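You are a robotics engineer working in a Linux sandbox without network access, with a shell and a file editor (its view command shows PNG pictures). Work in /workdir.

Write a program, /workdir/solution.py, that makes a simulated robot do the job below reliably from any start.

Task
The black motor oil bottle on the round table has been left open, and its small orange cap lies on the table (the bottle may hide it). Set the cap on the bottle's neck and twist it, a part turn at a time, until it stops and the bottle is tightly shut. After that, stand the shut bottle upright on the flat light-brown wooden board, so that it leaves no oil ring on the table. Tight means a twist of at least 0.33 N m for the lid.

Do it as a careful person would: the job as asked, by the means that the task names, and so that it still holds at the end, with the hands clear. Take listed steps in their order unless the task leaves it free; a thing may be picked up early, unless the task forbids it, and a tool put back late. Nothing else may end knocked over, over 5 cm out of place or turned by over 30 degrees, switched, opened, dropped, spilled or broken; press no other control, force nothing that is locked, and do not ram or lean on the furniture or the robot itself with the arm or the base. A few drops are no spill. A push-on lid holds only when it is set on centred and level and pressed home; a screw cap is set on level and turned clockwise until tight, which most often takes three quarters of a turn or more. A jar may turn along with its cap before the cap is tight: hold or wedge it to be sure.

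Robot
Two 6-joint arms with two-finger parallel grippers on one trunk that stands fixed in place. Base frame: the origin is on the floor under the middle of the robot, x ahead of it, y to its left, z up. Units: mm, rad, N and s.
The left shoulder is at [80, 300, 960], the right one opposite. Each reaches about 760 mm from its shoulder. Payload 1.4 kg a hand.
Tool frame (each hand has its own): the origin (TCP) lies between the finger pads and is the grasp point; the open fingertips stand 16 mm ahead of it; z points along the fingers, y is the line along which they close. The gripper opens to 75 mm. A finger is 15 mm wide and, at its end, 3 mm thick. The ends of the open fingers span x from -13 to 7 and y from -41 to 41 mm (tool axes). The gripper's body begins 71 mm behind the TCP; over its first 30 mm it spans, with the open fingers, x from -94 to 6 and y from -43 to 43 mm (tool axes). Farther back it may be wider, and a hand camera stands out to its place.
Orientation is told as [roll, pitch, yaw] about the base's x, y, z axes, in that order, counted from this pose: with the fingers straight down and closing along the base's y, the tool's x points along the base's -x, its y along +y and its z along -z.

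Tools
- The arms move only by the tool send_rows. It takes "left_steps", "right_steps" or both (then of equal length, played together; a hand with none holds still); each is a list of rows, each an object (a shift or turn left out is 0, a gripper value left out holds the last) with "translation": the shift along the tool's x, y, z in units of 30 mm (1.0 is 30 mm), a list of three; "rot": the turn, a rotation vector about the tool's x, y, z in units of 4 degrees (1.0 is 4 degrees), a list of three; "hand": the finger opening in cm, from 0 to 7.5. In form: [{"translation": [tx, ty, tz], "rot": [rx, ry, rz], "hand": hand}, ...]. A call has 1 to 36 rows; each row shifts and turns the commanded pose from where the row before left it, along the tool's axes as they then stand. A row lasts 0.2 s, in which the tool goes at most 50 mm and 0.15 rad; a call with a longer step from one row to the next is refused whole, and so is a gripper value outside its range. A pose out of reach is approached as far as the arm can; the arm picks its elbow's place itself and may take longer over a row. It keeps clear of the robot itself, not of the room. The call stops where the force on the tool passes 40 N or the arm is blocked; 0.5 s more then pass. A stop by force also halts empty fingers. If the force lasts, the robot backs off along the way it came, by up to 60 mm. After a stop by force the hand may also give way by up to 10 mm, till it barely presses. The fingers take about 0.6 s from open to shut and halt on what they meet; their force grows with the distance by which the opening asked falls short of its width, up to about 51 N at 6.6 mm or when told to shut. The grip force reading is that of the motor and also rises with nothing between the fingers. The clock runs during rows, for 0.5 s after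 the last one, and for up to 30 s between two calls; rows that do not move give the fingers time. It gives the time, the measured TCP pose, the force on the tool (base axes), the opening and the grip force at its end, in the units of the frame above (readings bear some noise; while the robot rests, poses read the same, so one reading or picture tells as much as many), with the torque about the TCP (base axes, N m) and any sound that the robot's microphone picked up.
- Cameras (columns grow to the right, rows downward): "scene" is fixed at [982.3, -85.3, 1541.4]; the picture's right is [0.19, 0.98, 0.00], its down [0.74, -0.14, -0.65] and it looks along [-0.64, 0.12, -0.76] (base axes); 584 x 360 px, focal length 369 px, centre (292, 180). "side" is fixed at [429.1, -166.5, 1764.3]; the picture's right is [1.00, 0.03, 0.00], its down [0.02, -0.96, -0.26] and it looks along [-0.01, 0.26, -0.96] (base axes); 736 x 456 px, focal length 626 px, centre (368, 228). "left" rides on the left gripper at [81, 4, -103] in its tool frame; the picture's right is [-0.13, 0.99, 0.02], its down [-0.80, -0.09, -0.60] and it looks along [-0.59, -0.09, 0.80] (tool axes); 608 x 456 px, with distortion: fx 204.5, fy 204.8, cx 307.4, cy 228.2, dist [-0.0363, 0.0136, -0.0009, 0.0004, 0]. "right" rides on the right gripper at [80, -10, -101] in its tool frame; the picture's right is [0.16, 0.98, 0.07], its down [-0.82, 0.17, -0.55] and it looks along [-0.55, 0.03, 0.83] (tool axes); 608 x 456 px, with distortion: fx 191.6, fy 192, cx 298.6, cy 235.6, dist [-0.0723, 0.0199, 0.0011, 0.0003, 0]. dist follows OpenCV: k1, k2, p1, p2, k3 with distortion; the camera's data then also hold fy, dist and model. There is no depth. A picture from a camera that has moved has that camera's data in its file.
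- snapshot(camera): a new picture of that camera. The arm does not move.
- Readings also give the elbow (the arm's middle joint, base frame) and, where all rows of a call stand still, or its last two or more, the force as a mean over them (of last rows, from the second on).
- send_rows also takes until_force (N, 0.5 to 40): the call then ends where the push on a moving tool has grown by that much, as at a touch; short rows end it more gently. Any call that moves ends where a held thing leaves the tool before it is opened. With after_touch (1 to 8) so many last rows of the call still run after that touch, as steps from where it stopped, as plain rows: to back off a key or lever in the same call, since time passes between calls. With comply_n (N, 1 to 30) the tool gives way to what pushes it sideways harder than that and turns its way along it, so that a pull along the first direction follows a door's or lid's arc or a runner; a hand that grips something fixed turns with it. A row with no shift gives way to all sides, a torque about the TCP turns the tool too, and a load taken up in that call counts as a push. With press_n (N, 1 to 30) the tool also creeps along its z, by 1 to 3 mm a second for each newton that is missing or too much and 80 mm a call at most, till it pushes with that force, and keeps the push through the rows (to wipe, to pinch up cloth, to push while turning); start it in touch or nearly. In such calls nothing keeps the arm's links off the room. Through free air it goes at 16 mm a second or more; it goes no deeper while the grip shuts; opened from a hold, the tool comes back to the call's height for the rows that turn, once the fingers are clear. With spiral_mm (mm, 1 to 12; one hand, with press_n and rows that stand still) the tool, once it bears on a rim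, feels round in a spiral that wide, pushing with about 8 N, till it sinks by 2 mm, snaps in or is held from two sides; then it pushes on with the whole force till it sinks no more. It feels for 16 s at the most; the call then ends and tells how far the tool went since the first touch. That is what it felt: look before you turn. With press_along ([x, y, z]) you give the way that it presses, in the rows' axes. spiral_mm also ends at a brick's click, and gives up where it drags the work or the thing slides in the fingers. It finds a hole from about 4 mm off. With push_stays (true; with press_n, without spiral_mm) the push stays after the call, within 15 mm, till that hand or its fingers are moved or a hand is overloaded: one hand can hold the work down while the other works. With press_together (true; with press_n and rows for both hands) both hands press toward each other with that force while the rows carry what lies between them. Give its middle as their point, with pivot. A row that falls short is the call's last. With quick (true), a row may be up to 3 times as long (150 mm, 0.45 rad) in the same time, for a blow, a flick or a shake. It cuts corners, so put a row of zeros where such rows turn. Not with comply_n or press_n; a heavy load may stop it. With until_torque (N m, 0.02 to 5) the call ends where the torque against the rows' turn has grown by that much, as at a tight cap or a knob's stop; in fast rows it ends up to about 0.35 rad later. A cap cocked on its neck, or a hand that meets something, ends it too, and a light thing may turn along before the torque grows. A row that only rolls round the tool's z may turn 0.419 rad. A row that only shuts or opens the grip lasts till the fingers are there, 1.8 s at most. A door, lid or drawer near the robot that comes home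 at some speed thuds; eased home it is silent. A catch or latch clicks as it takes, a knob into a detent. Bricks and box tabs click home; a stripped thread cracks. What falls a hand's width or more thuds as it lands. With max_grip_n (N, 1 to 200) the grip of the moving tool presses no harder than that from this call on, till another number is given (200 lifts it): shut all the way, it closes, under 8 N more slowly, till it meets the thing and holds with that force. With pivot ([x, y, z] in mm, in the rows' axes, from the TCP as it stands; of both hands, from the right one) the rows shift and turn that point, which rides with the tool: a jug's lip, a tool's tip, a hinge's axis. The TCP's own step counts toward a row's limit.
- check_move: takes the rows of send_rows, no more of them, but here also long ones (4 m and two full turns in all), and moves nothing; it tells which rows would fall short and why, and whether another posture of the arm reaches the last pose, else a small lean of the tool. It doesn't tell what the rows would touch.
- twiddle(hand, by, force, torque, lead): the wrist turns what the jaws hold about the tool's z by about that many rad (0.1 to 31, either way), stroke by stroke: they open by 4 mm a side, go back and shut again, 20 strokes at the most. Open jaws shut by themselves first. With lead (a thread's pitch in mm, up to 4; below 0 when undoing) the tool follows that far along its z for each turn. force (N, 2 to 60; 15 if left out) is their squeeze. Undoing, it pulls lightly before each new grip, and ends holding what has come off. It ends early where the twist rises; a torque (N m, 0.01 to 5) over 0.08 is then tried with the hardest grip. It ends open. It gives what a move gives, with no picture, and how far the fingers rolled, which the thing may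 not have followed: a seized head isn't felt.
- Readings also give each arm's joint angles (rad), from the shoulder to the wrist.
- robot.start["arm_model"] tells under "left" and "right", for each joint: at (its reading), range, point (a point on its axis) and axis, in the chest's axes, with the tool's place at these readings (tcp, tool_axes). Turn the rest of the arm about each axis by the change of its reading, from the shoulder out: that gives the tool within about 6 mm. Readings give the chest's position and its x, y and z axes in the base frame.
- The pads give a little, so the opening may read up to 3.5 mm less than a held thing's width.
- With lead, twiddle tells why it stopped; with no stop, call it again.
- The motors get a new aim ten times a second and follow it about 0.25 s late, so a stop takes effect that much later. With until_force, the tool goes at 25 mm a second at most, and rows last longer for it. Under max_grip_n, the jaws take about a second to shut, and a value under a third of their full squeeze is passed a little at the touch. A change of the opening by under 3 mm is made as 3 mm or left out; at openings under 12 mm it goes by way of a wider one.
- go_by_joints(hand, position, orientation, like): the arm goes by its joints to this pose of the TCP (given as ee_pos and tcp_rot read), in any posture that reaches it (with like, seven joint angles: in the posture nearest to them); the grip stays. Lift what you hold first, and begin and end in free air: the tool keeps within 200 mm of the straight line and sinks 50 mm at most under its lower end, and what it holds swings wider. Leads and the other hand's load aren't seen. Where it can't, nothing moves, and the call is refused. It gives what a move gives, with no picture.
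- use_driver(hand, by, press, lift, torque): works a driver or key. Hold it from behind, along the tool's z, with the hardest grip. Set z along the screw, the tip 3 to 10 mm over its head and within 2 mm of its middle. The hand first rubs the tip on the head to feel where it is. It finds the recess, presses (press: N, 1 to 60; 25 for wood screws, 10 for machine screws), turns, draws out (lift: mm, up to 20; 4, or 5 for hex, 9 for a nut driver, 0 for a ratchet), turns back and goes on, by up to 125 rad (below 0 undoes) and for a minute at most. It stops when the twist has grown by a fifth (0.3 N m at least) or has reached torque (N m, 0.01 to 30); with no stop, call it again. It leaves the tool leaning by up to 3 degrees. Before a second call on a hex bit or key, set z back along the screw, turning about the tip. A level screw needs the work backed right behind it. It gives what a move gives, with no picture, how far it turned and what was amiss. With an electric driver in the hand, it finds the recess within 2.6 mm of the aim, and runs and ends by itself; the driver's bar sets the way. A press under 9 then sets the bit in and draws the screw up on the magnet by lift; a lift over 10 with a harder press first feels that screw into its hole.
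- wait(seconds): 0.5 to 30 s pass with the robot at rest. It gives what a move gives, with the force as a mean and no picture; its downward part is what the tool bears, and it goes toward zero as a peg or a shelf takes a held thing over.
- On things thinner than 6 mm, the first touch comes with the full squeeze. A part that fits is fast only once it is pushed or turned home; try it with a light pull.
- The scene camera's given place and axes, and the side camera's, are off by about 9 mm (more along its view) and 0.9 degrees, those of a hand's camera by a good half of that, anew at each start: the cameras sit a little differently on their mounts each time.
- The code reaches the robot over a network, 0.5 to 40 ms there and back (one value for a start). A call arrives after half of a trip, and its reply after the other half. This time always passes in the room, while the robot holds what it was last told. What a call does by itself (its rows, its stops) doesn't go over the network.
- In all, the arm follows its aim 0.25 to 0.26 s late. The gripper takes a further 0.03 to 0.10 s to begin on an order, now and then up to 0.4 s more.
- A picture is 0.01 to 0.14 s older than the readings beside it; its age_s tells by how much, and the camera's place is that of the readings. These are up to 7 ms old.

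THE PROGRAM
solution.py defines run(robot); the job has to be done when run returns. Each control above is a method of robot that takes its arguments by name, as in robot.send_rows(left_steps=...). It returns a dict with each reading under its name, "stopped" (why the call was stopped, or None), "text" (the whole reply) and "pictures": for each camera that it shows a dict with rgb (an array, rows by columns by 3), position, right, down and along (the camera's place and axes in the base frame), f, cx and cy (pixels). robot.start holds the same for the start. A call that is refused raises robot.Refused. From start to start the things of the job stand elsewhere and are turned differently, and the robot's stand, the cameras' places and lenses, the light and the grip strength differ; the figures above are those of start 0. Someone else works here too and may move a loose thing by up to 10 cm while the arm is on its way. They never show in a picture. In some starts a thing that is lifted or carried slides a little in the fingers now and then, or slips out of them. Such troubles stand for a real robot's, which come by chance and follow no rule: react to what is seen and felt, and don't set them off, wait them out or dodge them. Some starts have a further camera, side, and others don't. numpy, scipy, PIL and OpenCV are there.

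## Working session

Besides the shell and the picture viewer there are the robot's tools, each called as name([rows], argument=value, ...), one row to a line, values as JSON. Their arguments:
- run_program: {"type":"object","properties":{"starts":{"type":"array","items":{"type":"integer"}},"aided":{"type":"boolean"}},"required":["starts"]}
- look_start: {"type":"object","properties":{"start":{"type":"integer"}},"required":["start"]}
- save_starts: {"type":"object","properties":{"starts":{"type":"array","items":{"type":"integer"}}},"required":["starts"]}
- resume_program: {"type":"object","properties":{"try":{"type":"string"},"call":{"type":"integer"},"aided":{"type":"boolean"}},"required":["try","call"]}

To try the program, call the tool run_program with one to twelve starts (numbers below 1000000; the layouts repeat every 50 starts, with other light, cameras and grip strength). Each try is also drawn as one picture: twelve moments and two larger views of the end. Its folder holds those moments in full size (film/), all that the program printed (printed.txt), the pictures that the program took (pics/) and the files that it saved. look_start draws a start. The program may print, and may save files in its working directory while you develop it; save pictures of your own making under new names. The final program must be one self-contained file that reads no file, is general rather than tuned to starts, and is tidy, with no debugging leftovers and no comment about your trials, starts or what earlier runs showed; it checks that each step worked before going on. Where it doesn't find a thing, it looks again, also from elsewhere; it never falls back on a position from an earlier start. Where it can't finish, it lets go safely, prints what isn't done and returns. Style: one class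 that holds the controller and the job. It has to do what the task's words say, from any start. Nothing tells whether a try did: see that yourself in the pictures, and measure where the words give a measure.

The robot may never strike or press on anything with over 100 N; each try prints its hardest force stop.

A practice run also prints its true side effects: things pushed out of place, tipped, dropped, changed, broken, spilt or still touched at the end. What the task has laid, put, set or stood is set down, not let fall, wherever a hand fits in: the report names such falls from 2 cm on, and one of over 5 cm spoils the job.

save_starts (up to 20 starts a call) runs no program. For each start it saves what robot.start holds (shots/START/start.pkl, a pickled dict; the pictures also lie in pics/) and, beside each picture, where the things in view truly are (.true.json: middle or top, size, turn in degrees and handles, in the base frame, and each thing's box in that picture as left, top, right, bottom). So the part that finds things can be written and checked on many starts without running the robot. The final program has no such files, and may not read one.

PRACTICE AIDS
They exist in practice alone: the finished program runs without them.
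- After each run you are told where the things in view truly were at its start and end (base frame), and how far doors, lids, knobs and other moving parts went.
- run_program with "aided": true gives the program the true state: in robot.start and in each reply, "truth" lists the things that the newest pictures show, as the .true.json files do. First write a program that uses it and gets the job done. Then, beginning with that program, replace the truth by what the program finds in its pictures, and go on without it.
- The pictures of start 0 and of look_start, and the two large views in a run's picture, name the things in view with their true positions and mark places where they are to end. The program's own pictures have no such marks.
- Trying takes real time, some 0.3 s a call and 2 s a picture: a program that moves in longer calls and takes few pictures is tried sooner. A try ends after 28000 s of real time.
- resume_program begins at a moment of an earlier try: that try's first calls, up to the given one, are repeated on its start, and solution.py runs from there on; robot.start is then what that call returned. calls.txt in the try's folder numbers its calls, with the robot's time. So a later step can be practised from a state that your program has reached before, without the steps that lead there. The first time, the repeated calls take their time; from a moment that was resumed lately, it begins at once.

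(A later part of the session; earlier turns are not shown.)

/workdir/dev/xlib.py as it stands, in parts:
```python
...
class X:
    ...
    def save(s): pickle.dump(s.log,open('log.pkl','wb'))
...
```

```bash
cd /workdir && cat src/e_job.py
```

```text
    # Planning

    def cap_plan(self):
        """The cap's pose, turned the way the left hand is to take it, and the hand's tilt."""
        place, room, plans = self.pose("cap")[:3, 3], self.room("board"), []
        straight = heading_of(place - self.arms["left"]["point"][0])
        for turn, tilt in itertools.product(range(-50, 51, 5), (35, 40, 45, 50)):
            cap = frame(place, (straight + turn * DEG) * UP)
            angles = self.reach("left", cap_grip(cap, tilt * DEG))
            if angles is not None:
                free = min(room(self.balls("left", angles, CAP_OPENING)))
                plans.append((min(free, 15) - 0.2 * abs(turn) - 0.6 * tilt, cap, tilt * DEG))
        if not plans:
            raise Trouble("the cap is out of reach")
        return max(plans, key=lambda plan: plan[0])[1:]

    def can_take(self, hand, bottle, tilt, room, spare=1.0):
        """Whether the hand reaches a bottle at this pose, and has room to come and go."""
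        path = [self.reach(hand, bottle_grip(bottle, tilt, away), 0.07 * spare) for away in (0, 1)]
        return all(angles is not None and min(room(self.balls(hand, angles, OPEN))) > 8 for angles in path)

    def holder(self, bottle):
        """The right arm's balls while it holds a bottle at this pose."""
        return self.balls("right", self.reach("right", bottle_grip(bottle, FLAT)), GRIPS["bottle"][0])

    def can_twist(self, bottle, tilt, spare):
        """Whether the left hand can make whole strokes on the cap, clear of the right hand that holds the bottle."""
        path = [self.reach("left", cap_grip(on_neck(bottle, turn, height), tilt), 0.05 * spare)
                for turn in (FIRST_TURN, LAST_TURN) for height in (-25, 30)]
        return (all(angles is not None for angles in path)
                and between(self.balls("left", path[0], CAP_OPENING), self.holder(bottle)) > 5 * spare)

    def choose_spot(self, hand, tilt):
        """The best near place for the held bottle, and what it allows.

        0: the right hand can hold on there while the left fetches the cap and twists it on; 1: only while it
        fetches the cap; 2: the left can fetch the cap once the bottle is let go.
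        """
        def rank(spot, spare):
            if (off(fetch, "bottle", spot) < 13 * spare or not self.can_take(hand, spot, tilt, room, spare)
                    or not self.can_take("right", spot, FLAT, room, spare)):
                return 3
            if between(fetch, self.holder(spot)) < 13 * spare:
                return 2
            return 0 if self.can_twist(spot, cap_tilt, spare) else 3 if fetched else 1

        def effort(option):
            return np.linalg.norm(option[0] - here[:3, 3]) + 40 * abs(option[1] - 0.6)

        fetched, room = self.parent("cap") != "top", self.room("board")
        if fetched:
            fetch, cap_tilt = np.zeros((1, 4)), self.cap_tilt
        else:
            cap, cap_tilt = self.cap_plan()
            path = [self.reach("left", cap_grip(cap @ frame(shift), cap_tilt), 0) for shift in CAP_WAY_OUT]
            fetch = np.vstack([self.balls("left", angles, CAP_OPENING) for angles in path if angles is not None])
        here, middle = self.upright(self.pose("bottle")), self.pose("table")[:3, 3]
        best = (rank(here, 1.0), here) if hand == "right" and tilt == FLAT else (3, None)
        floor_room = room if fetched else self.room("board", "cap")
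        for place, heading in sorted(itertools.product(self.places(here, 0), np.arange(0, 71, 10) * DEG), key=effort):
            if best[0] == 0:
                break
            spot = frame(place, heading * UP)
            foot = foot_balls(spot)
            if np.linalg.norm(foot[:, :3] - middle, axis=1).max() < TABLE_RADIUS - 42 and min(floor_room(foot)) > 12:
                best = min(best, (rank(spot, 1.7), spot), key=lambda option: option[0])
        if best[0] == 3:
            raise Trouble("there is no place for the bottle that both hands reach")
        return best

    def places(self, near, margin):
        """Places on the robot's side of the table, at least so far from its edge, the nearest to this pose first."""
        places = apply(self.pose("top"), GROUND[:56:2, ::2]).reshape(-1, 3)
        places = places[np.linalg.norm(places - self.pose("table")[:3, 3], axis=1) < TABLE_RADIUS - margin]
        return places[np.argsort(np.linalg.norm(places - near[:3, 3], axis=1))]

    def upright(self, pose, height=0.0):
        """The pose made level, at this height over the table."""
        return frame((*pose[:2, 3], self.pose("top")[2, 3] + height), heading_of(pose[:3, 0]) * UP)

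    def tilt(self, name):
        """The tilt at which a thing is held."""
        return np.arccos(-self.pose(self.parent(name))[:3, 2] @ self.pose(name)[:3, 2])

    # The steps of the job

    def survey(self):
        """Raises the free hands and finds all that is not held, looking from more places until it is found."""
        views, names = [], [name for name in ("bottle", "table", "board", "cap") if self.parent(name) not in self.arms]
        for number in range(4):
            for hand in self.arms:
                if self.parent("bottle") != hand:
                    self.overlook(hand, number)
            views = [self.view(camera) for camera in self.cameras() if number == 0 or camera in self.arms] + views
            if number:
                names = [name for name in names if not self.find(name, views)]
            if not names:
                break
        else:
            raise Trouble(f"the {names[0]} is nowhere in sight")
        self.tight &= self.parent("cap") == "bottle"
        self.stood += [(name, self.pose(name)) for name in ("bottle", "board")]
        for view in views:
            self.carve(view)

    def get_bearings(self):
        """Learns how the hands' cameras sit from the fingers that they show, and raises the hands."""
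        self.suppose("table", "floor", frame((780, 100, 728)), spread(100, 100, 12, 0.05, 0.05, 0.05))
        for hand in self.arms:
            self.fit(self.view(hand, self.robot.start["pictures"][hand]), "fingers")
            self.glide(hand, lookout(hand, 0))

    def bottle_plan(self):
        """The hand, its tilt, and the end of the bottle from which it can be taken."""
        room = self.room("board", "table")
        grips = [("right", FLAT), ("left", FLAT), ("left", STEEP), ("right", STEEP)]
        for (hand, tilt), turn in itertools.product(grips, (0, np.pi)):
            bottle = self.pose("bottle") @ frame(turn=turn * UP)
            if hand != self.parent("cap") and self.can_take(hand, bottle, tilt, room):
                return hand, tilt, turn
        raise Trouble("neither hand can take the bottle")

    def take_bottle(self):
        """Grips the bottle from one narrow end, looking at it again and again on the way in."""
        hand, tilt, turn = self.bottle_plan()
        self.attach("bottle", "top", turn)
        self.overlook(OTHER[hand], 0)
        for away, above in ((1, 80), (1, 0), (0.7, 0)):
            stop = frame(above * UP) @ bottle_grip(self.pose("bottle"), tilt - above / 4 * DEG, away)
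            if not above or self.reach(hand, stop, 0) is not None:
                self.travel(hand, stop)
                self.check(hand, "bottle")
        self.move_in(hand, *(bottle_grip(self.pose("bottle"), tilt, away) for away in (0, 1)))
        self.clasp(hand, "bottle")
        self.suppose("bottle", hand, self.centred("bottle", hand), spread(2, 0.7, 1.5, 1, 1, 1))

    def centred(self, name, hand):
        """The thing's pose once the closing fingers have shifted it to their middle."""
        tool, pose = self.pose(hand), self.pose(name)
        return frame(tool[:3, 1] * (tool[:3, 1] @ (tool - pose)[:3, 3])) @ pose

    def holding(self, name, pose):
        """The tool's pose that puts the held thing at this pose."""
        return pose @ np.linalg.inv(self.pose(name)) @ self.pose(self.parent(name))

    def carry_bottle(self, spot):
        """Takes the bottle's weight, and carries it to above the spot, no higher than what lies on the way asks."""
        hand, here = self.parent("bottle"), self.upright(self.pose("bottle"))
        if not self.arms[hand]["load"]:
            self.last_stand = here
        self.overlook(OTHER[hand], 0)
        room = self.room(*(name for name in ("board", "cap") if self.parent(name) == "top"))
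        clear = all(min(room(foot_balls(pose))) > 8 for pose in lines([here, self.upright(spot)], 10))
        lifted, above = (self.upright(pose, CARRY_HEIGHT + (0 if clear else BOARD_HEIGHT)) for pose in (here, spot))
        self.glide(hand, self.holding("bottle", lifted), step=5, load=self.weight)
        give = np.sum(forward(self.arms[hand], self.angles(hand))[1][2] ** 2 / STIFFNESS)
        self.weight = np.clip(self.weight + (lifted - self.pose("bottle"))[2, 3] / give, 0, 12)
        self.look_at_load()
        self.glide(hand, self.holding("bottle", lifted), load=self.weight)
        self.glide(hand, self.holding("bottle", above), step=14)

    def look_at_load(self):
        """Sees how far the bottle has slid in the fingers."""
        views = [self.view(camera) for camera in self.cameras() if camera != self.parent("bottle")]
        before = self.belief
        self.loosen("bottle", spread(5, 1, 8, 0.5, 3, 1.5))
        if max([self.fit(view, "bottle", SURE["bottle"]) or 0 for view in views]) < SURE["bottle"]:
            self.belief = before

    def lower_bottle(self, spot):
        """Lowers the bottle, and lets what lies under it take its weight."""
        self.look_at_load()
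        self.glide(self.parent("bottle"), self.holding("bottle", frame(-2 * UP) @ spot), step=6)
        self.trace(self.parent("bottle"), [self.holding("bottle", spot)] * 6, load=0)

    def set_bottle(self, spot):
        """Sets the bottle down, and lifts it again if it has come to rest at a wrong height."""
        self.lower_bottle(spot)
        if not -9 < self.pose("bottle")[2, 3] - spot[2, 3] < 16:
            lifted = self.holding("bottle", frame(CARRY_HEIGHT * UP) @ spot)
            self.glide(self.parent("bottle"), lifted, step=6, load=self.weight)
            raise Trouble("the bottle does not stand where it was set")

    def release_bottle(self):
        """Lets go of the standing bottle, draws back and looks whether it has stayed."""
        hand, bottle = self.parent("bottle"), self.pose("bottle")
        self.overlook(OTHER[hand], 0)
        standing = frame(bottle[:3, 3], heading_of(bottle[:3, 0]) * UP)
        self.suppose("bottle", "top", standing, spread(3, 3, 3, 0.1, 0.1, 2))
        self.grip(hand, OPEN)
        self.move_out(hand)
        self.check(hand, "bottle")

    def make_room(self):
        """Has the right hand hold the bottle where the left can do its next step; the left may have to turn it."""
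        for _ in range(4):
            if self.parent("bottle") == "top":
                self.take_bottle()
            hand, tilt = self.parent("bottle"), FLAT if self.tilt("bottle") > (FLAT + STEEP) / 2 else STEEP
            rank, spot = self.choose_spot(hand, tilt)
            if apart(spot, self.upright(self.pose("bottle"))) > 1 or self.arms[hand]["load"]:
                self.carry_bottle(spot)
                self.set_bottle(spot)
            if hand == "right" and tilt == FLAT and rank < 2:
                return
            self.release_bottle()
            if rank == 2:
                self.overlook(hand, 0)
                return
        raise Trouble("the bottle does not get to where the right hand can hold it")

    def take_cap(self):
        """Fetches the cap from the table, looking twice on the way in."""
        planned, self.cap_tilt = self.cap_plan()
        self.attach("cap", "top", heading_of(planned[:3, 0]) - heading_of(self.pose("cap")[:3, 0]))
        self.grip("left", CAP_OPENING)
        for shift in ((-30, 0, 75), (-15, 0, 28)):
            self.travel("left", cap_grip(self.pose("cap") @ frame(shift), self.cap_tilt))
            self.check("left", "cap")
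        self.pick_cap(CAP_WAY_OUT)

    def pick_cap(self, way_out):
        """Grips the cap and takes it through these shifts."""
        self.move_in("left", *(cap_grip(self.pose("cap") @ frame(shift), self.cap_tilt) for shift in way_out))
        self.clasp("left", "cap")
        self.suppose("cap", "left", self.centred("cap", "left"), spread(1.5, 0.4, 1.5, 1, 2, 0.1))
        self.move_out("left")

    def put_cap_down(self):
        """Sets the held cap on the nearest free part of the table."""
        room = self.room("board", "bottle", "right")
        for place in self.places(self.pose("cap"), 80):
            cap = frame(place, heading_of(place - self.arms["left"]["point"][0]) * UP)
            stops = [self.holding("cap", cap @ frame(shift)) for shift in CAP_WAY_OUT]
            path = [self.reach("left", stop) for stop in stops]
            if all(angles is not None and min(room(self.balls("left", angles, OPEN))) > 15 for angles in path):
                self.travel("left", stops[-1])
                self.move_in("left", *stops)
                self.suppose("cap", "top", cap, FOUND["cap"])
                self.grip("left", CAP_OPENING)
                self.move_out("left")
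                return
        raise Trouble("there is no free place for the cap")

    def look_at_neck(self, names=("cap", "bottle")):
        """Sees the cap and the bottle from the left hand."""
        view = self.view("left")
        self.loosen("bottle", spread(0.5, 0.5, 0.2, 0.15, 0.15, 0.1))
        for name in names:
            if self.follow(view, name, SLID[name]) < 0.5:
                raise Trouble(f"the {name} is not seen at the left hand")

    def cap_on_mouth(self):
        """The cap's pose, counted from the middle of the bottle's mouth."""
        return np.linalg.inv(on_neck(self.pose("bottle"), 0, 0)) @ self.pose("cap")

    def seated(self):
        """Whether the cap is down on the neck, and level."""
        cap = self.cap_on_mouth()
        return cap[2, 3] < -12 and cap[2, 2] > np.cos(6 * DEG)

    def seat_cap(self):
        """Hooks the cap's near edge over the neck, pushes it against the neck till it drops on, and levels it."""
        def at(*where):
            return self.holding("cap", on_neck(self.pose("bottle"), *where))

        def wobble(share):
            return 3 * DEG * np.sin(np.pi * share) * level(4 * np.pi * share)[:2]

        for turn in (FIRST_TURN, LAST_TURN):
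            self.travel("left", at(turn, 25))
            self.look_at_neck()
        for back, aside in ((4, 0), (7, 0), (5, 3), (5, -3)):
            self.glide("left", at(SEAT_TURN, 10, (-back - 1, aside), LEAN), step=6)
            self.look_at_neck()
            self.arms["left"]["way out"] = [np.linalg.inv(at(SEAT_TURN, 0)) @ at(SEAT_TURN, 35)]
            self.glide("left", at(SEAT_TURN, -2, (-back, aside - 2), LEAN), step=3, load=-1.0)
            on_rim = self.cap_on_mouth()[2, 3]
            for push, sweep in ((2, 7), (6, -10), (7, 11), (8, -13), (9, 14), (10, -16)):
                self.glide("left", at(SEAT_TURN, -2, (push, aside + sweep), LEAN), step=4)
                if self.cap_on_mouth()[2, 3] < on_rim - 1.8:
                    break
            middle = self.cap_on_mouth()[:2, 3]
            self.glide("left", at(SEAT_TURN, -6, middle), step=3, load=-1.5)
            if self.cap_on_mouth()[2, 3] < on_rim - 1.8:
                self.trace("left", [at(SEAT_TURN, -6 - 10 * share, middle, wobble(share))
                                    for share in np.linspace(0, 1, 18)], load=-2.5)
                self.look_at_neck(["cap"])
                if self.cap_on_mouth()[2, 3] < max(on_rim - 10, -13):
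                    self.stroke()
                    return
            self.glide("left", at(SEAT_TURN, 20), step=8, load=0)
        raise Trouble("the cap does not go on the neck")

    def stroke(self):
        """Turns the gripped cap clockwise as far as the hand can, lets go, and tells whether the cap stood firm."""
        mouth = on_neck(self.pose("bottle"), 0, 0)
        tool = np.linalg.inv(mouth) @ self.pose("left")
        turns = np.linspace(0, LAST_TURN - heading_of(tool[:3, 2]), 15)[1:]
        self.trace("left", [mouth @ tool] * 2, load=-1.5)
        firm = not self.trace("left", [mouth @ frame(turn=turn * UP) @ tool for turn in turns], until_torque=FIRM)
        firm = firm or min(self.now["left_moment"][2], -self.now["right_moment"][2]) > FIRM
        self.trace("left", [self.pose("left")] * 2, load=0)
        seat = on_neck(self.pose("bottle"), SEAT_TURN, SEATED)
        self.suppose("cap", "bottle", seat, spread(0.3, 0.3, 2, 0.5, 0.5, 0.1))
        self.grip("left", CAP_OPENING)
        self.glide("left", mouth @ frame(turn=turns[-1] * UP) @ tool)
        self.look_at_neck()
        if not self.seated():
            raise Trouble("the cap does not sit on the neck")
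        return firm

    def return_to_cap(self):
        """Brings the left hand back to the cap on the neck, and lifts it off if it does not sit right."""
        self.grip("left", CAP_OPENING)
        self.travel("left", cap_grip(on_neck(self.pose("bottle"), SEAT_TURN, 25), self.cap_tilt))
        self.look_at_neck()
        if not self.seated():
            self.pick_cap([0 * UP, 25 * UP])

    def twist_cap(self):
        """Turns the cap stroke by stroke, until twice in a row it stands up to well over the torque asked."""
        stops = 0
        for count in range(20):
            caps = [on_neck(self.pose("bottle"), FIRST_TURN, SEATED + up) for up in (0, 35)]
            self.move_in("left", *(cap_grip(cap, self.cap_tilt) for cap in caps))
            self.clasp("left", "cap", harder=0 if count < 8 else 12)  # by then the pads may be slipping
            stops = stops + 1 if self.stroke() else 0
            if stops == 2:
                self.tight = True
                self.move_out("left")
                return
        raise Trouble("the cap does not come tight")

    def board_margin(self, bottle):
        """How far inside the board's edges the foot of a bottle at this pose lies."""
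        foot = apply(np.linalg.inv(self.pose("board")) @ bottle, bottle_section(1, 0))
        return np.min(np.array([BOARD_LENGTH, BOARD_WIDTH]) / 2 - np.abs(foot[:, :2]))

    def board_spot(self):
        """The place well inside the board's edges that the hand with the bottle reaches most easily."""
        def effort(spot):
            off_centre = np.linalg.norm((spot - board)[:2, 3])
            return apart(spot, self.pose("bottle")) / 20 + off_centre / 10 - self.board_margin(spot)

        hand, room, tilt, board = self.parent("bottle"), self.room("board"), self.tilt("bottle"), self.pose("board")
        spots = [board @ frame((along, 0, BOARD_HEIGHT), turn * DEG * UP)
                 for along in (0, -20, 20, -40, 40) for turn in range(0, 360, 10)]
        for spot in sorted(spots, key=effort):
            if self.board_margin(spot) > 5 and self.can_take(hand, spot, tilt, room):
                return spot
        raise Trouble("the board is out of reach")

    def stand_on_board(self):
        """Carries the bottle over the board, watched by the free hand, sets it down and checks how it stands."""
        if self.parent("bottle") == "top":
            self.take_bottle()
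        other = OTHER[self.parent("bottle")]
        self.overlook(other, 0)
        self.check("scene", "board")
        self.carry_bottle(self.board_spot())
        self.overlook(other, 1)
        self.check(other, "board")
        self.set_bottle(self.board_spot())
        self.release_bottle()
        self.survey()

    def on_board(self):
        """Whether the bottle stands free, with its whole foot on the board."""
        if self.parent("bottle") != "top" or self.parent("board") != "top":
            return False
        bottle = self.pose("bottle")
        return self.board_margin(bottle) > 0 and abs(bottle[2, 3] - self.pose("top")[2, 3] - BOARD_HEIGHT) < 10

    def free_hands(self):
        """Notes what has left the fingers, opens the empty hands, and draws them and a held cap clear."""
        for name in GRIPS:
            if self.parent(name) in self.arms and not self.feels(self.parent(name), name):
                self.suppose(name, "top", self.upright(self.pose(name)), FOUND[name])
        for hand in self.arms:
            if hand not in map(self.parent, GRIPS):
                self.grip(hand, OPEN)
            if hand != self.parent("bottle"):
                self.move_out(hand)

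    def undone(self):
        """The steps that are still open."""
        steps = {"set the cap on the neck": self.parent("cap") == "bottle", "twist it tight": self.tight,
                 "stand the bottle on the board": self.on_board()}
        return [step for step, done in steps.items() if not done]

    def advance(self):
        """Does the steps that are still open."""
        self.survey()
        if self.parent("cap") == "left" and abs(self.tilt("cap") - self.cap_tilt) > 4 * DEG:
            self.put_cap_down()
        if self.parent("cap") == "top":
            self.make_room()
            self.take_cap()
        if not self.tight:
            self.make_room()
            if self.parent("cap") == "bottle":
                self.return_to_cap()
            if self.parent("cap") == "left":
                self.seat_cap()
            self.twist_cap()
        if not self.on_board():
            self.stand_on_board()

    @contextlib.contextmanager
    def attempt(self):
        """Lets a trouble end the steps inside, and no more."""
        try:
            yield
        except (Trouble, self.robot.Refused) as trouble:
            print(f"Trouble: {trouble}.")

    def withdraw(self):
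        """Sets down whatever is still held, and takes the hands away."""
        with self.attempt():
            if self.parent("cap") == "left":
                self.put_cap_down()
        with self.attempt():
            if self.parent("bottle") in self.arms:
                if self.arms[self.parent("bottle")]["load"]:
                    self.carry_bottle(self.last_stand)
                    self.lower_bottle(self.last_stand)
                self.release_bottle()
        for hand in self.arms:
            with self.attempt():
                if hand != self.parent("bottle"):
                    self.overlook(hand, 0)

    def work(self):
        """Does the whole job, going on from a new survey after each trouble."""
        with self.attempt():
            self.get_bearings()
        for _ in range(ATTEMPTS):
            with self.attempt():
                self.advance()
                if not self.undone():
                    self.withdraw()
                    print("The bottle is tightly shut and stands on the board.")
                    return
            with self.attempt():
                self.free_hands()
        self.withdraw()
        print("Not done:", ", ".join(self.undone() or ["make sure of the result"]))


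def run(robot):
    Job(robot).work()
```

```bash
cd /workdir && cat src/d_move.py
```

```text
    # Moving

    def send(self, hand, rows, **options):
        """Plays the rows, and tells whether they ran to their end; only a stop by torque is no trouble."""
        for first in range(0, len(rows), 36):
            try:
                self.now = self.robot.send_rows(**{hand + "_steps": rows[first:first + 36]}, **options)
                reason = self.now["stopped"] or "out of reach" in self.now["text"] and "fell short"
            except self.robot.Refused as refusal:
                reason = f"was refused: {refusal}"
            if reason:
                self.settle(hand)
                if "until_torque" in options and "torque grew" in reason:
                    return False
                raise Trouble(f"the {hand} arm {reason}")
        return True

    def settle(self, stopped):
        """Commands both arms outright after a stop, so that their next rows count from known poses."""
        self.now = self.robot.wait(seconds=1)
        for hand in (stopped, OTHER[stopped]):
            arm = self.arms[hand]
            if hand == stopped or not arm["load"]:
                arm.update(sense=np.zeros(6), load=0.0)
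                arm["aim"] = arm["goal"] = self.angles(hand)
            aim = forward(arm, arm["aim"])[0] @ FINGERS_DOWN
            with contextlib.suppress(self.robot.Refused):
                self.now = self.robot.go_by_joints(
                    hand=hand, position=aim[:3, 3].tolist(), like=self.now[hand + "_joint angles"],
                    orientation=Rotation.from_matrix(aim[:3, :3]).as_euler("xyz").tolist())

    def drive(self, hand, path, load=None, **options):
        """Follows true joint angles, leading each joint by its friction and by its sag under the load (N)."""
        arm, rows = self.arms[hand], []
        loads = np.linspace(arm["load"], arm["load"] if load is None else load, len(path) + 1)[1:]
        for angles, arm["load"] in zip(path, loads):
            goal = angles - self.state[self.slots[hand]]
            arm["sense"] = np.clip(arm["sense"] + (goal - arm["goal"]) / 0.001, -1, 1)
            aim = goal + FRICTION * arm["sense"] + forward(arm, angles)[1][2] * arm["load"] / STIFFNESS
            step = np.linalg.inv(forward(arm, arm["aim"])[0]) @ forward(arm, aim)[0]
            rows.append({"translation": (step[:3, 3] / 30).tolist(), "rot": (rotvec(step) / (4 * DEG)).tolist()})
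            arm.update(goal=goal, aim=aim)
        finished = self.send(hand, rows, **options)
        for name in GRIPS:
            if self.parent(name) == hand and not self.feels(hand, name):
                raise Trouble(f"the {name} has slipped out")
        return finished

    def goal(self, hand):
        """Where the tool was last sent."""
        return forward(self.arms[hand], self.arms[hand]["goal"] + self.state[self.slots[hand]])[0]

    def reach(self, hand, pose, margin=0.05):
        """True joint angles for the pose, or None if they or their readings are too near the arm's limits."""
        arm = self.arms[hand]
        angles = inverse(arm, pose, margin)
        if angles is not None:
            low, high = arm["limits"].T - angles + self.state[self.slots[hand]]
            if max(low.max(), -high.min()) < -margin:
                return angles
        return None

    def trace(self, hand, poses, **options):
        """Goes through these poses, one to a row."""
        path = [self.reach(hand, pose, 0) for pose in poses]
        if any(angles is None for angles in path):
            raise Trouble(f"the way is out of the {hand} arm's reach")
        return self.drive(hand, path, **options)

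    def glide(self, hand, *corners, step=25, **options):
        """Goes in straight lines, by at most so many mm a row."""
        self.trace(hand, lines([self.goal(hand), *corners], step), **options)

    def grip(self, hand, opening, squeeze=200):
        self.send(hand, [{"hand": opening / 10}, {}], max_grip_n=squeeze)

    def balls(self, hand, angles=None, opening=None):
        angles = self.angles(hand) + self.state[self.slots[hand]] if angles is None else angles
        return arm_balls(self.arms[hand], angles, opening or self.now[hand + "_gripper_width"])

    def clutter(self):
        """For each place on the table, its distance from unknown things: patches that no view showed bare."""
        ground = apply(self.pose("top"), GROUND).reshape(-1, 3)
        covered = np.linalg.norm(ground - self.pose("table")[:3, 3], axis=1) < TABLE_RADIUS - 30
        for name, pose in self.stood:
            covered &= outside(ground, name, pose) > 20
        covered = covered.reshape(self.bare.shape) & (self.bare < 0.7) & self.bare.any()
        covered = ndimage.binary_opening(covered, np.ones((7, 7)))
        return np.minimum(ndimage.distance_transform_edt(~covered) * 5, 200) if covered.any() else covered + 200.0

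    def room(self, *names):
        """A function that gives the gaps from some balls to the trunk, the clutter, and these things or arms."""
        things = {name: self.pose(name) for name in names if name in self.anchors}
        arms = [self.balls(name) for name in names if name in self.arms]
        clutter, top = self.clutter(), self.pose("top")[2, 3]

        def gaps(balls):
            beside = ndimage.map_coordinates(clutter, ((balls[:, :2] - GROUND[0, 0, :2]) / 5).T, order=1, cval=200)
            trunk = np.maximum(balls[:, 0] - TRUNK_FRONT, balls[:, 2] - TRUNK_TOP)
            unknown = np.maximum(beside, balls[:, 2] - top - CLUTTER_HEIGHT)
            return np.array([*np.min([trunk, unknown] - balls[:, 3], axis=1),
                             *(off(balls, *thing) for thing in things.items()),
                             *(between(balls, arm) - ARM_BERTH for arm in arms)])
        return gaps

    def travel(self, hand, pose):
        """Goes to the pose by its joints, on the least bent of many curves that keeps clear of everything."""
        room = self.room("table", "board", "bottle", OTHER[hand])
        arm, offsets, random = self.arms[hand], self.state[self.slots[hand]], np.random.default_rng(0)
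        start, end = arm["goal"] + offsets, self.reach(hand, pose, 0)
        if end is None:
            raise Trouble(f"a place is out of the {hand} arm's reach")
        tightest = np.minimum(room(self.balls(hand, start)), room(self.balls(hand, end))) - 3
        for bend in np.linspace(0, 1, 400):
            knots = np.linspace(start, end, 4)
            knots[1:3] = np.clip(random.normal(knots[1:3], 0.8 * bend), *(arm["limits"].T + offsets))
            curve = BPoly(knots[:, None], [0, 1])
            tools = [forward(arm, angles)[0] for angles in curve(np.linspace(0, 1, 13))]
            path = curve(eased(max(map(apart, tools, tools[1:])) * 12 / 26))
            if all(all(room(self.balls(hand, angles)) > np.minimum(tightest, 35 - 22 * bend)) for angles in path):
                return self.drive(hand, path)
        raise Trouble(f"the {hand} arm finds no clear way")

    def overlook(self, hand, number):
        """Goes to a lookout, unless the other arm is too near to it."""
        pose = lookout(hand, number)
        if number == 0 or min(self.room(OTHER[hand])(self.balls(hand, self.reach(hand, pose, 0)))) > 25:
            self.travel(hand, pose)

    def move_in(self, hand, pose, *way_out):
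        """Goes the last stretch to a grip, and notes the way by which the hand is to leave it."""
        self.arms[hand]["way out"] = [np.linalg.inv(pose) @ stop for stop in way_out]
        self.glide(hand, pose, step=8)

    def move_out(self, hand):
        """Leaves a grip by the noted way, as far as the arm reaches."""
        poses = lines([self.goal(hand) @ stop for stop in (np.eye(4), *self.arms[hand].pop("way out", []))], 10)
        self.trace(hand, itertools.takewhile(lambda pose: self.reach(hand, pose, 0) is not None, poses), load=0)

    def clasp(self, hand, name, harder=0):
        """Grips the thing, and makes sure of it."""
        width, squeeze = GRIPS[name]
        self.grip(hand, width - 10, squeeze + harder)
        if not self.feels(hand, name):
            raise Trouble(f"the {name} is not between the fingers")

    def feels(self, hand, name):
        """Whether the fingers stand as far apart as the thing is wide."""
        return abs(self.now[hand + "_gripper_width"] - GRIPS[name][0]) < 4
```

```bash
cd /workdir && cat src/c_see.py
```

```text
class Job:
    """Finds the things by their outlines, drives the soft arms, and caps and moves the bottle."""

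    def __init__(self, robot):
        self.robot, self.now = robot, robot.start
        self.arms = {hand: arm_model(robot.start["arm_model"][hand], np.array(robot.start["chest position"]))
                     for hand in ("left", "right")}
        for hand, arm in self.arms.items():
            arm.update(aim=arm["at"], goal=arm["at"], sense=np.zeros(6), load=0.0)
        self.weight, self.cap_tilt, self.tight, self.last_stand = 5.0, 35 * DEG, False, None
        self.bare, self.stood = np.zeros(GROUND.shape[:2]), []
        # One Kalman filter holds six numbers for each camera's error, each arm's joint offsets and each thing's pose,
        # and six for the play that is peculiar to the picture being fitted.
        priors = {"scene": spread(7, 7, 12, 0.7, 0.7, 0.7), "side": spread(7, 7, 12, 0.7, 0.7, 0.7)}
        for hand in self.arms:
            priors[hand] = np.diag(np.square(np.array([0.7, 0.9, 0.9, 2.0, 1.5, 2.8]) * DEG))
            priors[hand + " mount"] = spread(4.5, 4.5, 4.5, 0.4, 0.4, 0.4)
        priors.update({name: np.eye(6) for name in ("play", *SHAPES)})
        self.slots = {name: slice(6 * k, 6 * k + 6) for k, name in enumerate(priors)}
        self.state, self.doubt = np.zeros(6 * len(priors)), block_diag(*priors.values())
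        self.anchors, self.fitted = {}, {"camera": None}
        self.forget("fingers", spread(0.1, 0.1, 0.1, 0.01, 0.01, 0.01))

    # What is believed

    def angles(self, hand):
        """The joint readings, refined by the tool's finer position reading."""
        angles = np.delete(self.now[hand + "_joint angles"], 2)
        pose, jacobian = forward(self.arms[hand], angles)
        angles += np.linalg.pinv(jacobian[:3]) @ (self.now[hand + "_ee_pos"] - pose[:3, 3])
        return angles - BACKLASH * self.arms[hand]["sense"]

    def pose(self, name, state=None, view=None):
        """Where a tool or a thing truly is: now, or when the view was taken."""
        state = self.state if state is None else state
        if name == "floor":
            return np.eye(4)
        if name == "top":
            return frame(UP * self.pose("table", state)[2, 3])
        own = state[self.slots[name]]
        if name in self.arms:
            tool = forward(self.arms[name], own + (view["angles"][name] if view else self.angles(name)))[0]
            play = state[self.slots["play"]] * ((view or self.fitted)["camera"] == name)
            return tool @ frame(play[:3], play[3:])
        parent, base = (view["camera"], np.eye(4)) if name == "fingers" else self.anchors[name]
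        return self.pose(parent, state, view) @ base @ frame(own[:3], own[3:])

    def eye(self, view, state=None):
        """The true pose of the view's camera."""
        state = self.state if state is None else state
        name, play = view["camera"], state[self.slots["play"]]
        if name not in self.arms:
            return view["given"] @ frame(*np.split(state[self.slots[name]] + play / 4, 2))
        mount = frame(*np.split(state[self.slots[name + " mount"]], 2))
        return self.pose(name, state, view) @ view["given"] @ mount

    def forget(self, name, doubt):
        """Starts this part of the filter afresh."""
        slot = self.slots[name]
        self.state[slot], self.doubt[slot], self.doubt[:, slot] = 0, 0, 0
        self.doubt[slot, slot] = doubt

    def suppose(self, name, parent, pose, doubt):
        """Believes from now on that the thing is about here, and goes with that parent."""
        self.anchors[name] = parent, np.linalg.inv(self.pose(parent)) @ pose
        self.forget(name, doubt)

    def attach(self, name, parent, turn):
        """Lets the thing go with another parent, keeping what is known; its own axes are turned about its z."""
        def relative(state):
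            return np.linalg.inv(self.pose(parent, state)) @ self.pose(name, state) @ frame(turn=turn * UP)

        change = np.eye(len(self.state))
        change[self.slots[name]] = slope(relative, self.state)
        self.anchors[name] = parent, relative(self.state)
        self.state[self.slots[name]], self.doubt = 0, change @ self.doubt @ change.T

    def parent(self, name):
        """What the thing goes with: the table's top, a hand or the bottle. None while it has not been found."""
        return self.anchors[name][0] if name in self.anchors else None

    def loosen(self, name, doubt):
        self.doubt[self.slots[name], self.slots[name]] += doubt

    @property
    def belief(self):
        return self.state.copy(), self.doubt.copy(), dict(self.anchors)

    @belief.setter
    def belief(self, kept):
        self.state, self.doubt, self.anchors = (part.copy() for part in kept)

    # Seeing

    def view(self, camera, picture=None):
        """A picture, newly taken unless given, with its camera's data and the arms' readings."""
        picture = picture or self.robot.snapshot(camera=camera)["pictures"][camera]
        given = frame(picture["position"], rotvec(np.array([picture[key] for key in ("right", "down", "along")]).T))
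        angles = {hand: self.angles(hand) for hand in self.arms}
        if camera in self.arms:
            given = np.linalg.inv(forward(self.arms[camera], angles[camera])[0]) @ given
        lens = ((picture["f"], picture.get("fy", picture["f"]), picture["cx"], picture["cy"]),
                picture.get("dist", [0] * 5))
        return dict(camera=camera, rgb=np.float32(picture["rgb"]), lens=lens, given=given, angles=angles, maps={},
                    forearms=np.vstack([self.balls(hand)[-7:] for hand in self.arms]),
                    hands={hand: hand_parts(self.now[hand + "_gripper_width"], hand != camera) for hand in self.arms})

    def uncovered(self, view, name, points, dark=False):
        """Which points of a thing no hand or other thing covers; a dark outline is also lost in front of a hand."""
        covers = [(hand, part, 3, 2 if dark else 1) for hand, parts in view["hands"].items() for part in parts
                  if hand != view["camera"] or name != "fingers" and (name, self.parent(name)) != ("cap", hand)]
        covers += [(other, part, 1, 1) for other in ("bottle", "cap", "board")
                   if other != name and other in self.anchors for part, _ in SHAPES[other]]
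        eye = self.eye(view)[:3, 3]
        shown = ~behind(view["forearms"], eye, points)
        for owner, part, grow, beyond in covers:
            back = np.linalg.inv(self.pose(owner, view=view))
            shown &= ~hides(part, apply(back, eye), apply(back, eye + (points - eye) * beyond), grow)
        return shown

    def outline(self, view, name, state):
        """The thing's pose in the camera's axes, and the stretches of each part's outline that should show."""
        pose = self.pose(name, state, view)
        seen, pieces = np.linalg.inv(self.eye(view, state)) @ pose, []
        eye = np.linalg.inv(seen)[:3, 3]
        for part, colour in SHAPES[name]:
            points, spans = rim(part, eye)
            shown = self.uncovered(view, name, apply(pose, points), colour == "black")
            for other, other_colour in SHAPES[name]:
                if other is not part and other_colour in ("black", "grey"):
                    shown &= ~hides(other, eye, eye + (points - eye) * (3 if colour == other_colour else 1), 0.3)
            pieces.append((points[shown], spans[shown], colour))
        return seen, pieces

    def fit(self, view, name, least=0.5):
        """Lays the thing's outline on the picture and learns from it. Gives the share that fits; None if hidden."""
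        def seen(state):
            return np.linalg.inv(self.eye(view, state)) @ self.pose(name, state, view)

        if view is not self.fitted:
            self.forget("play", spread(0.8, 0.8, 0.8, 0.25, 0.25, 0.25))
            self.fitted = view
        change = slope(seen, self.state)
        doubt = change @ self.doubt @ change.T
        gain = self.doubt @ change.T @ np.linalg.inv(doubt)
        twist = best_twist(view, *self.outline(view, name, self.state), doubt)
        for reach in (5, 4, 3, 2, 2):
            motion, miss, length = edges(view, *self.outline(view, name, self.state + gain @ twist), reach)
            if length.sum() < 25:
                return None
            aim = miss + motion @ twist
            for _ in range(3):
                weight = length / (1 + ((aim - motion @ twist) / (0.45 * reach)) ** 2) ** 2 * (miss < 1e3)
                weight *= 1 / (1 + length.sum() / TRUST[name])
                known = motion.T @ (weight[:, None] * motion)
                twist = np.linalg.solve(np.linalg.inv(doubt) + known, motion.T @ (weight * aim))
        surprise = twist @ np.linalg.solve(doubt, twist)
        share = length @ ramp(np.abs(aim - motion @ twist), 1.5, 0.5) / length.sum() - 0.01 * max(surprise - 15, 0)
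        if share >= least:
            self.state = self.state + gain @ twist
            self.doubt = self.doubt - gain @ (doubt - np.linalg.inv(np.linalg.inv(doubt) + known)) @ gain.T
        return share

    def sightings(self, name, views, count=3):
        """The likeliest poses of a thing, from a grid over all the room it may have, voted on by all the views."""
        step, turns, slack = SEARCH[name]
        x, y = np.mgrid[340:1000 if name == "table" else 800:step, -300:480:step]
        places = np.c_[x.ravel(), y.ravel(), np.full(x.size, self.pose("top")[2, 3])]
        if name in GRIPS and "board" in self.anchors:
            places[outside(places + 10 * UP, "board", self.pose("board")) < 0, 2] += BOARD_HEIGHT
        allowed = np.linalg.norm(places - self.pose("table")[:3, 3], axis=1) < TABLE_RADIUS
        votes, parts = np.zeros((turns, *x.shape)), SHAPES[name][:2 if name == "cap" else 1]
        for view in views:
            eye, scores = self.eye(view), np.zeros((turns, x.size))
            tiles = (np.floor(places[:, :2] / 90) @ (100, 1)) * np.where(allowed, 1, np.nan)
            for turn, tile in itertools.product(range(turns), np.unique(tiles[allowed])):
                here = places[tiles == tile]
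                seen = np.linalg.inv(eye) @ frame(here.mean(axis=0), UP * np.pi * turn / turns)
                shifts = ((here - here.mean(axis=0)) @ eye[:3, :3])[:, None]
                stretches = [(colour, apply(seen, points[::2]) + shifts, apply(seen, (points + spans)[::2]) + shifts)
                             for part, colour in parts for points, spans in [rim(part, np.linalg.inv(seen)[:3, 3])]]
                scores[turn, tiles == tile] = agreement(view, stretches)
            if name == "cap":
                scores *= self.uncovered(view, name, places + 10 * UP)
            scores = scores.reshape(votes.shape)
            votes += scores + ndimage.maximum_filter(scores, (1, slack, slack))
        votes[:, ~allowed.reshape(x.shape)] = -np.inf
        poses = []
        for _ in range(count):
            turn, i, j = np.unravel_index(votes.argmax(), votes.shape)
            poses.append(frame(places.reshape(*x.shape, 3)[i, j], UP * np.pi * turn / turns))
            alike = np.abs(wrap(np.arange(turns) - turn, turns)) < 3
            votes[alike[:, None, None] & (np.hypot(x - x[i, j], y - y[i, j]) < 30)] = -np.inf
        return poses

    def find(self, name, views):
        """Looks for a thing where it was and anywhere else in these views, and tells whether they agree on it."""
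        def weigh(shares):
            shares = np.array([share for share in shares if share is not None])
            results.append((np.sum(shares - 0.5), np.sum(shares > SURE[name]) >= 2, self.belief))
            self.dbg.append((round(results[-1][0], 2), np.round(shares, 2).tolist())) #DBG

        before, results = self.belief, []
        self.dbg = [] #DBG
        if name in self.anchors:
            self.loosen(name, FOUND[name])
            weigh(self.fit(view, name) for view in views)
            self.belief = before
        guesses = [("floor" if name == "table" else "top", pose, FOUND[name]) for pose in self.sightings(name, views)]
        if name == "cap" and "bottle" in self.anchors:
            guesses.append(("bottle", on_neck(self.pose("bottle"), SEAT_TURN, -12), spread(1, 1, 6, 2, 2, 0.1)))
        for guess in guesses:
            self.belief = before
            self.suppose(name, *guess)
            weigh(self.fit(view, name) for view in views)
        _, found, best = max(results, key=lambda result: result[0])
        self.belief = best if found else before
        return found

    def carve(self, view):
        """Notes the places where this view shows bare table."""
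        ground = apply(self.pose("top"), GROUND)
        pixels, shown = in_picture(view, apply(np.linalg.inv(self.eye(view)), ground))
        shown &= self.uncovered(view, "cap", ground.reshape(-1, 3)).reshape(shown.shape)
        self.bare += likeness(sample(view["rgb"], pixels), "orange") * shown

    def cameras(self):
        return [camera for camera in ("left", "right", "side", "scene") if camera in self.robot.start["pictures"]]

    def follow(self, view, name, doubt):
        """Fits a thing where it is believed to be or, if that is clearly better, within this doubt of there."""
        before = self.belief
        share, after = self.fit(view, name) or 0, self.belief
        if share < 0.8:
            self.belief = before
            self.loosen(name, doubt)
            shifted = self.fit(view, name) or 0
            if shifted > max(share + 0.18, 0.6):
                return shifted
            self.belief = after
        return share

    def check(self, camera, name):
        """Looks whether a free thing still stands where it did; where this camera doubts it, the others look too."""
        view, expected = self.view(camera), self.pose(name)
        if self.follow(view, name, spread(12, 12, 0.3, 0.1, 0.1, 0.1 if name == "cap" else 8)) < 0.58:
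            if not self.find(name, [view] + [self.view(other) for other in self.cameras() if other != camera]):
                raise Trouble(f"the {name} is no longer in sight")
        change = np.linalg.inv(expected) @ self.pose(name)
        turn = heading_of(change[:3, 0])
        real_turn = 0 if name == "cap" else wrap(turn, np.pi)
        self.attach(name, "top", real_turn - turn)
        if np.linalg.norm(change[:3, 3]) > 20 or abs(real_turn) > 8 * DEG:
            raise Trouble(f"the {name} has moved")
        for other in ("bottle", "board", "cap", "table"):
            if other != name and self.parent(other) in ("top", "floor"):
                self.fit(view, other, least=0.7)
        self.carve(view)
```

```bash
cd /workdir && grep -n -E "Trouble|^>|^==|^--" runs/029_start142209/out.txt | head -60; ls runs/029_start142209 runs/029_start142209/pics | head -80
```

```text
58:Trouble: the cap is not seen at the left hand.
71:Trouble: a place is out of the left arm's reach.
runs/029_start142209:
calls.txt
film
film.png
log.pkl
out.txt
pics
printed.txt
solution.py

runs/029_start142209/pics:
000_left.json
000_left.png
000_right.json
000_right.png
000_scene.json
000_scene.png
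000_side.json
000_side.png
006_left.json
006_left.png
007_right.json
007_right.png
008_scene.json
008_scene.png
012_left.json
012_left.png
013_right.json
013_right.png
017_right.json
017_right.png
020_right.json
020_right.png
026_left.json
026_left.png
027_scene.json
027_scene.png
031_left.json
031_left.png
032_scene.json
032_scene.png
039_left.json
039_left.png
041_left.json
041_left.png
048_left.json
048_left.png
050_left.json
050_left.png
053_left.json
053_left.png
064_left.json
064_left.png
068_left.json
068_left.png
069_right.json
069_right.png
070_scene.json
070_scene.png
072_left.json
072_left.png
073_right.json
073_right.png
076_left.json
076_left.png
079_left.json
079_left.png
080_right.json
080_right.png
081_scene.json
081_scene.png
083_left.json
083_left.png
084_right.json
084_right.png
093_left.json
093_left.png
095_left.json
095_left.png
102_left.json
```

```bash
cd /workdir && sed -n 36,100p runs/029_start142209/out.txt | cut -c1-230
```

```text
 34 drive l [647 126 751] d[-1.9  0.4  1.7] 
 35 grip l 25 -> 34.4 g=22.1
 36 drive l [616 135 821] d[-1.9  0.9 -8.3] 
 36 choose_spot 0 [515  28 730] 40
#36 t=77 seat_cap
 37 drive l [516  33 998] d[-0.2 -0.7 -1.7] Mz=-0.06,-0.05 mouth[-0.6 -0.3 23.2]ax[ 0.  -0.4] 
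 38 follow le cap 0.92  mouth[-1.2  2.2 24. ]ax[-0.5 -0. ]
 38 follow le bottle 0.79  mouth[-3.1  0.  19.5]ax[-0.5 -0.4]
 39 drive l [ 520   37 1000] d[-0.3  0.   0. ] Mz=0.04,-0.02 mouth[-0.3  0.3 25. ]ax[ 0.2 -0.3] 
 40 follow le cap 0.94  mouth[ 1.2  0.7 25.5]ax[ 0.2 -0. ]
 40 follow le bottle 0.82  mouth[ 1.8  0.1 25.3]ax[ 0.3 -0.2]
 41 drive l [513  30 985] d[-1.4  0.9 -4.8] Mz=-0.04,0.01 mouth[-5.4  1.8  5.2]ax[-5.9 -0.7] 
 42 follow le cap 0.95  mouth[-6.9  1.3  5.2]ax[-6.5 -1.3]
 42 follow le bottle 0.66  mouth[-6.5  2.9  4.8]ax[-6.5 -1.2]
 43 drive l [516  30 972] d[-2.4 -0.5  2.3] Mz=0.03,-0.02 mouth[-6.3 -0.3  0.2]ax[-5.7 -0.3]  W=6.1
 44 drive l [515  40 972] d[-0.3 -6.9  3.3] Mz=0.08,-0.06 mouth[-2.9  1.4  1.2]ax[-5.5  1.2]  W=6.1
 45 drive l [529  30 972] d[-9.6  1.9  2.1] Mz=-0.02,0.02 mouth[-0.6 -1.3 -0.3]ax[-5.  -1.2]  W=6.1
 46 drive l [517  46 972] d[-0.5 -9.9  2.6] Mz=0.02,-0.02 mouth[-0.1  1.7  0.6]ax[-5.3  1.1]  W=6.1
 47 drive l [532  29 972] d[-13.6   4.4  -1.3] Mz=-0.15,0.15 mouth[-0.1  1.7 -3.8]ax[-4.4 -2. ]  W=6.1
 48 drive l [519  35 968] d[-1.1  0.3 -5.1] Mz=0.03,-0.05 mouth[ -0.5   2.3 -11.2]ax[-0.3 -1. ]  W=6.1
 49 drive l [518  35 958] d[-2.  0.  1.] Mz=0.04,0.1 mouth[ -1.8   2.4 -14.8]ax[ 0.3 -0.5]  W=6.1
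 50 follow le cap 0.47  mouth[ -1.7   2.5 -14.1]ax[ 0.2 -0.4]
Trouble: the cap is not seen at the left hand.
#50 t=111 free_hands
 51 drive l [519  36 993] d[ -1.4   0.6 -12.1] Mz=0.01,0.0 mouth[-0.7  1.5  6.8]ax[ 0.6 -1.7] 
#51 t=114 survey
 52 drive l [ 330  380 1025] d[ 0.1 -1.  -0.1] 
 56 drive l [ 440  180 1025] d[-0.5  0.8 -0.6] 
 58 find table True [0.7, 0.24, 0.84, 0.19, 0.91] 
 58 find board True [0.56, 0.79, 0.67, 0.82, 0.48] 
 58 choose_spot 0 [514  30 730] 40
#58 t=125 seat_cap
 59 drive l [518  35 997] d[0.2 0.  1.5] Mz=-0.06,-0.02 mouth[ 0.1 -0.2 26.5]ax[ 0.2 -0. ] 
 60 follow le cap 0.96  mouth[ 1.1 -1.6 20.8]ax[-2.4  3.7]
 60 follow le bottle 0.74  mouth[ 0.4 -4.1 20.1]ax[-2.1  3.6]
Trouble: a place is out of the left arm's reach.
#60 t=132 free_hands
 60 drive l [518  35 997] d[ 0.4 -0.7  1.3] Mz=-0.06,-0.02 mouth[ 0.4 -4.1 20.1]ax[-2.1  3.6] 
#60 t=132 survey
 61 drive l [ 330  380 1025] d[0.7 0.  0. ] 
 65 drive l [ 440  180 1025] d[-1.1  0.7 -1. ] 
 67 find table True [0.72, 0.22, 0.85, 0.24, 0.9] 
 67 find board True [0.92, 0.63, 0.94, 0.81] 
#67 t=144 put_cap_down
 68 drive l [497 199 826] d[-0.4  1.7  1.2] 
 69 drive l [528 191 756] d[1.1 1.3 3.6] 
 70 grip l 54 -> 54.2 g=0.1
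 71 drive l [497 199 826] d[-1.   2.3 -2.5] 
 71 choose_spot 0 [514  31 728] 40
#71 t=161 take_cap
 72 grip l 54 -> 54.2 g=0.1
 73 drive l [497 198 824] d[-1.8  0.6 -2.6] 
 74 follow le cap 0.73  
 75 drive l [518 194 777] d[0.1 0.2 0.1] 
 76 follow le cap 0.75  
 77 drive l [532 192 749] d[-0.5 -0.4  0.5] 
 78 grip l 25 -> 34.4 g=22.4
 79 drive l [501 199 819] d[-1.5 -0.1 -2.8] 
 79 choose_spot 0 [514  31 728] 40
#79 t=175 seat_cap
 80 drive l [ 519   36 1000] d[-0.8  0.9  2.9] Mz=-0.02,0.03 mouth[-0.1  1.1 27.9]ax[0.1 0.2] 
 81 follow le cap 0.92  mouth[-0.5  2.8 20.8]ax[-0.7  0.9]
 81 follow le bottle 0.73  mouth[ 0.4  1.8 20.3]ax[-0.5  0.9]
 82 drive l [ 520   35 1006] d[0.5 0.3 0.9] Mz=0.03,-0.01 mouth[ 0.5 -0.1 25.9]ax[0.2 0.1] 
 83 follow le cap 0.94  mouth[ 2.3 -0.5 26.2]ax[ 0.8 -0.1]
```

```bash
cd /workdir && python3 -c "
from PIL import Image
import glob
d='runs/029_start142209/pics/'
fs=['053_left','064_left','068_left','076_left']
W=Image.new('RGB',(608*2,456*2))
for k,f in enumerate(fs):
    W.paste(Image.open(d+f+'.png').convert('RGB'),(608*(k%2),456*(k//2)))
W.save('/tmp/m1.png')
"
```

```text
(no output)
```

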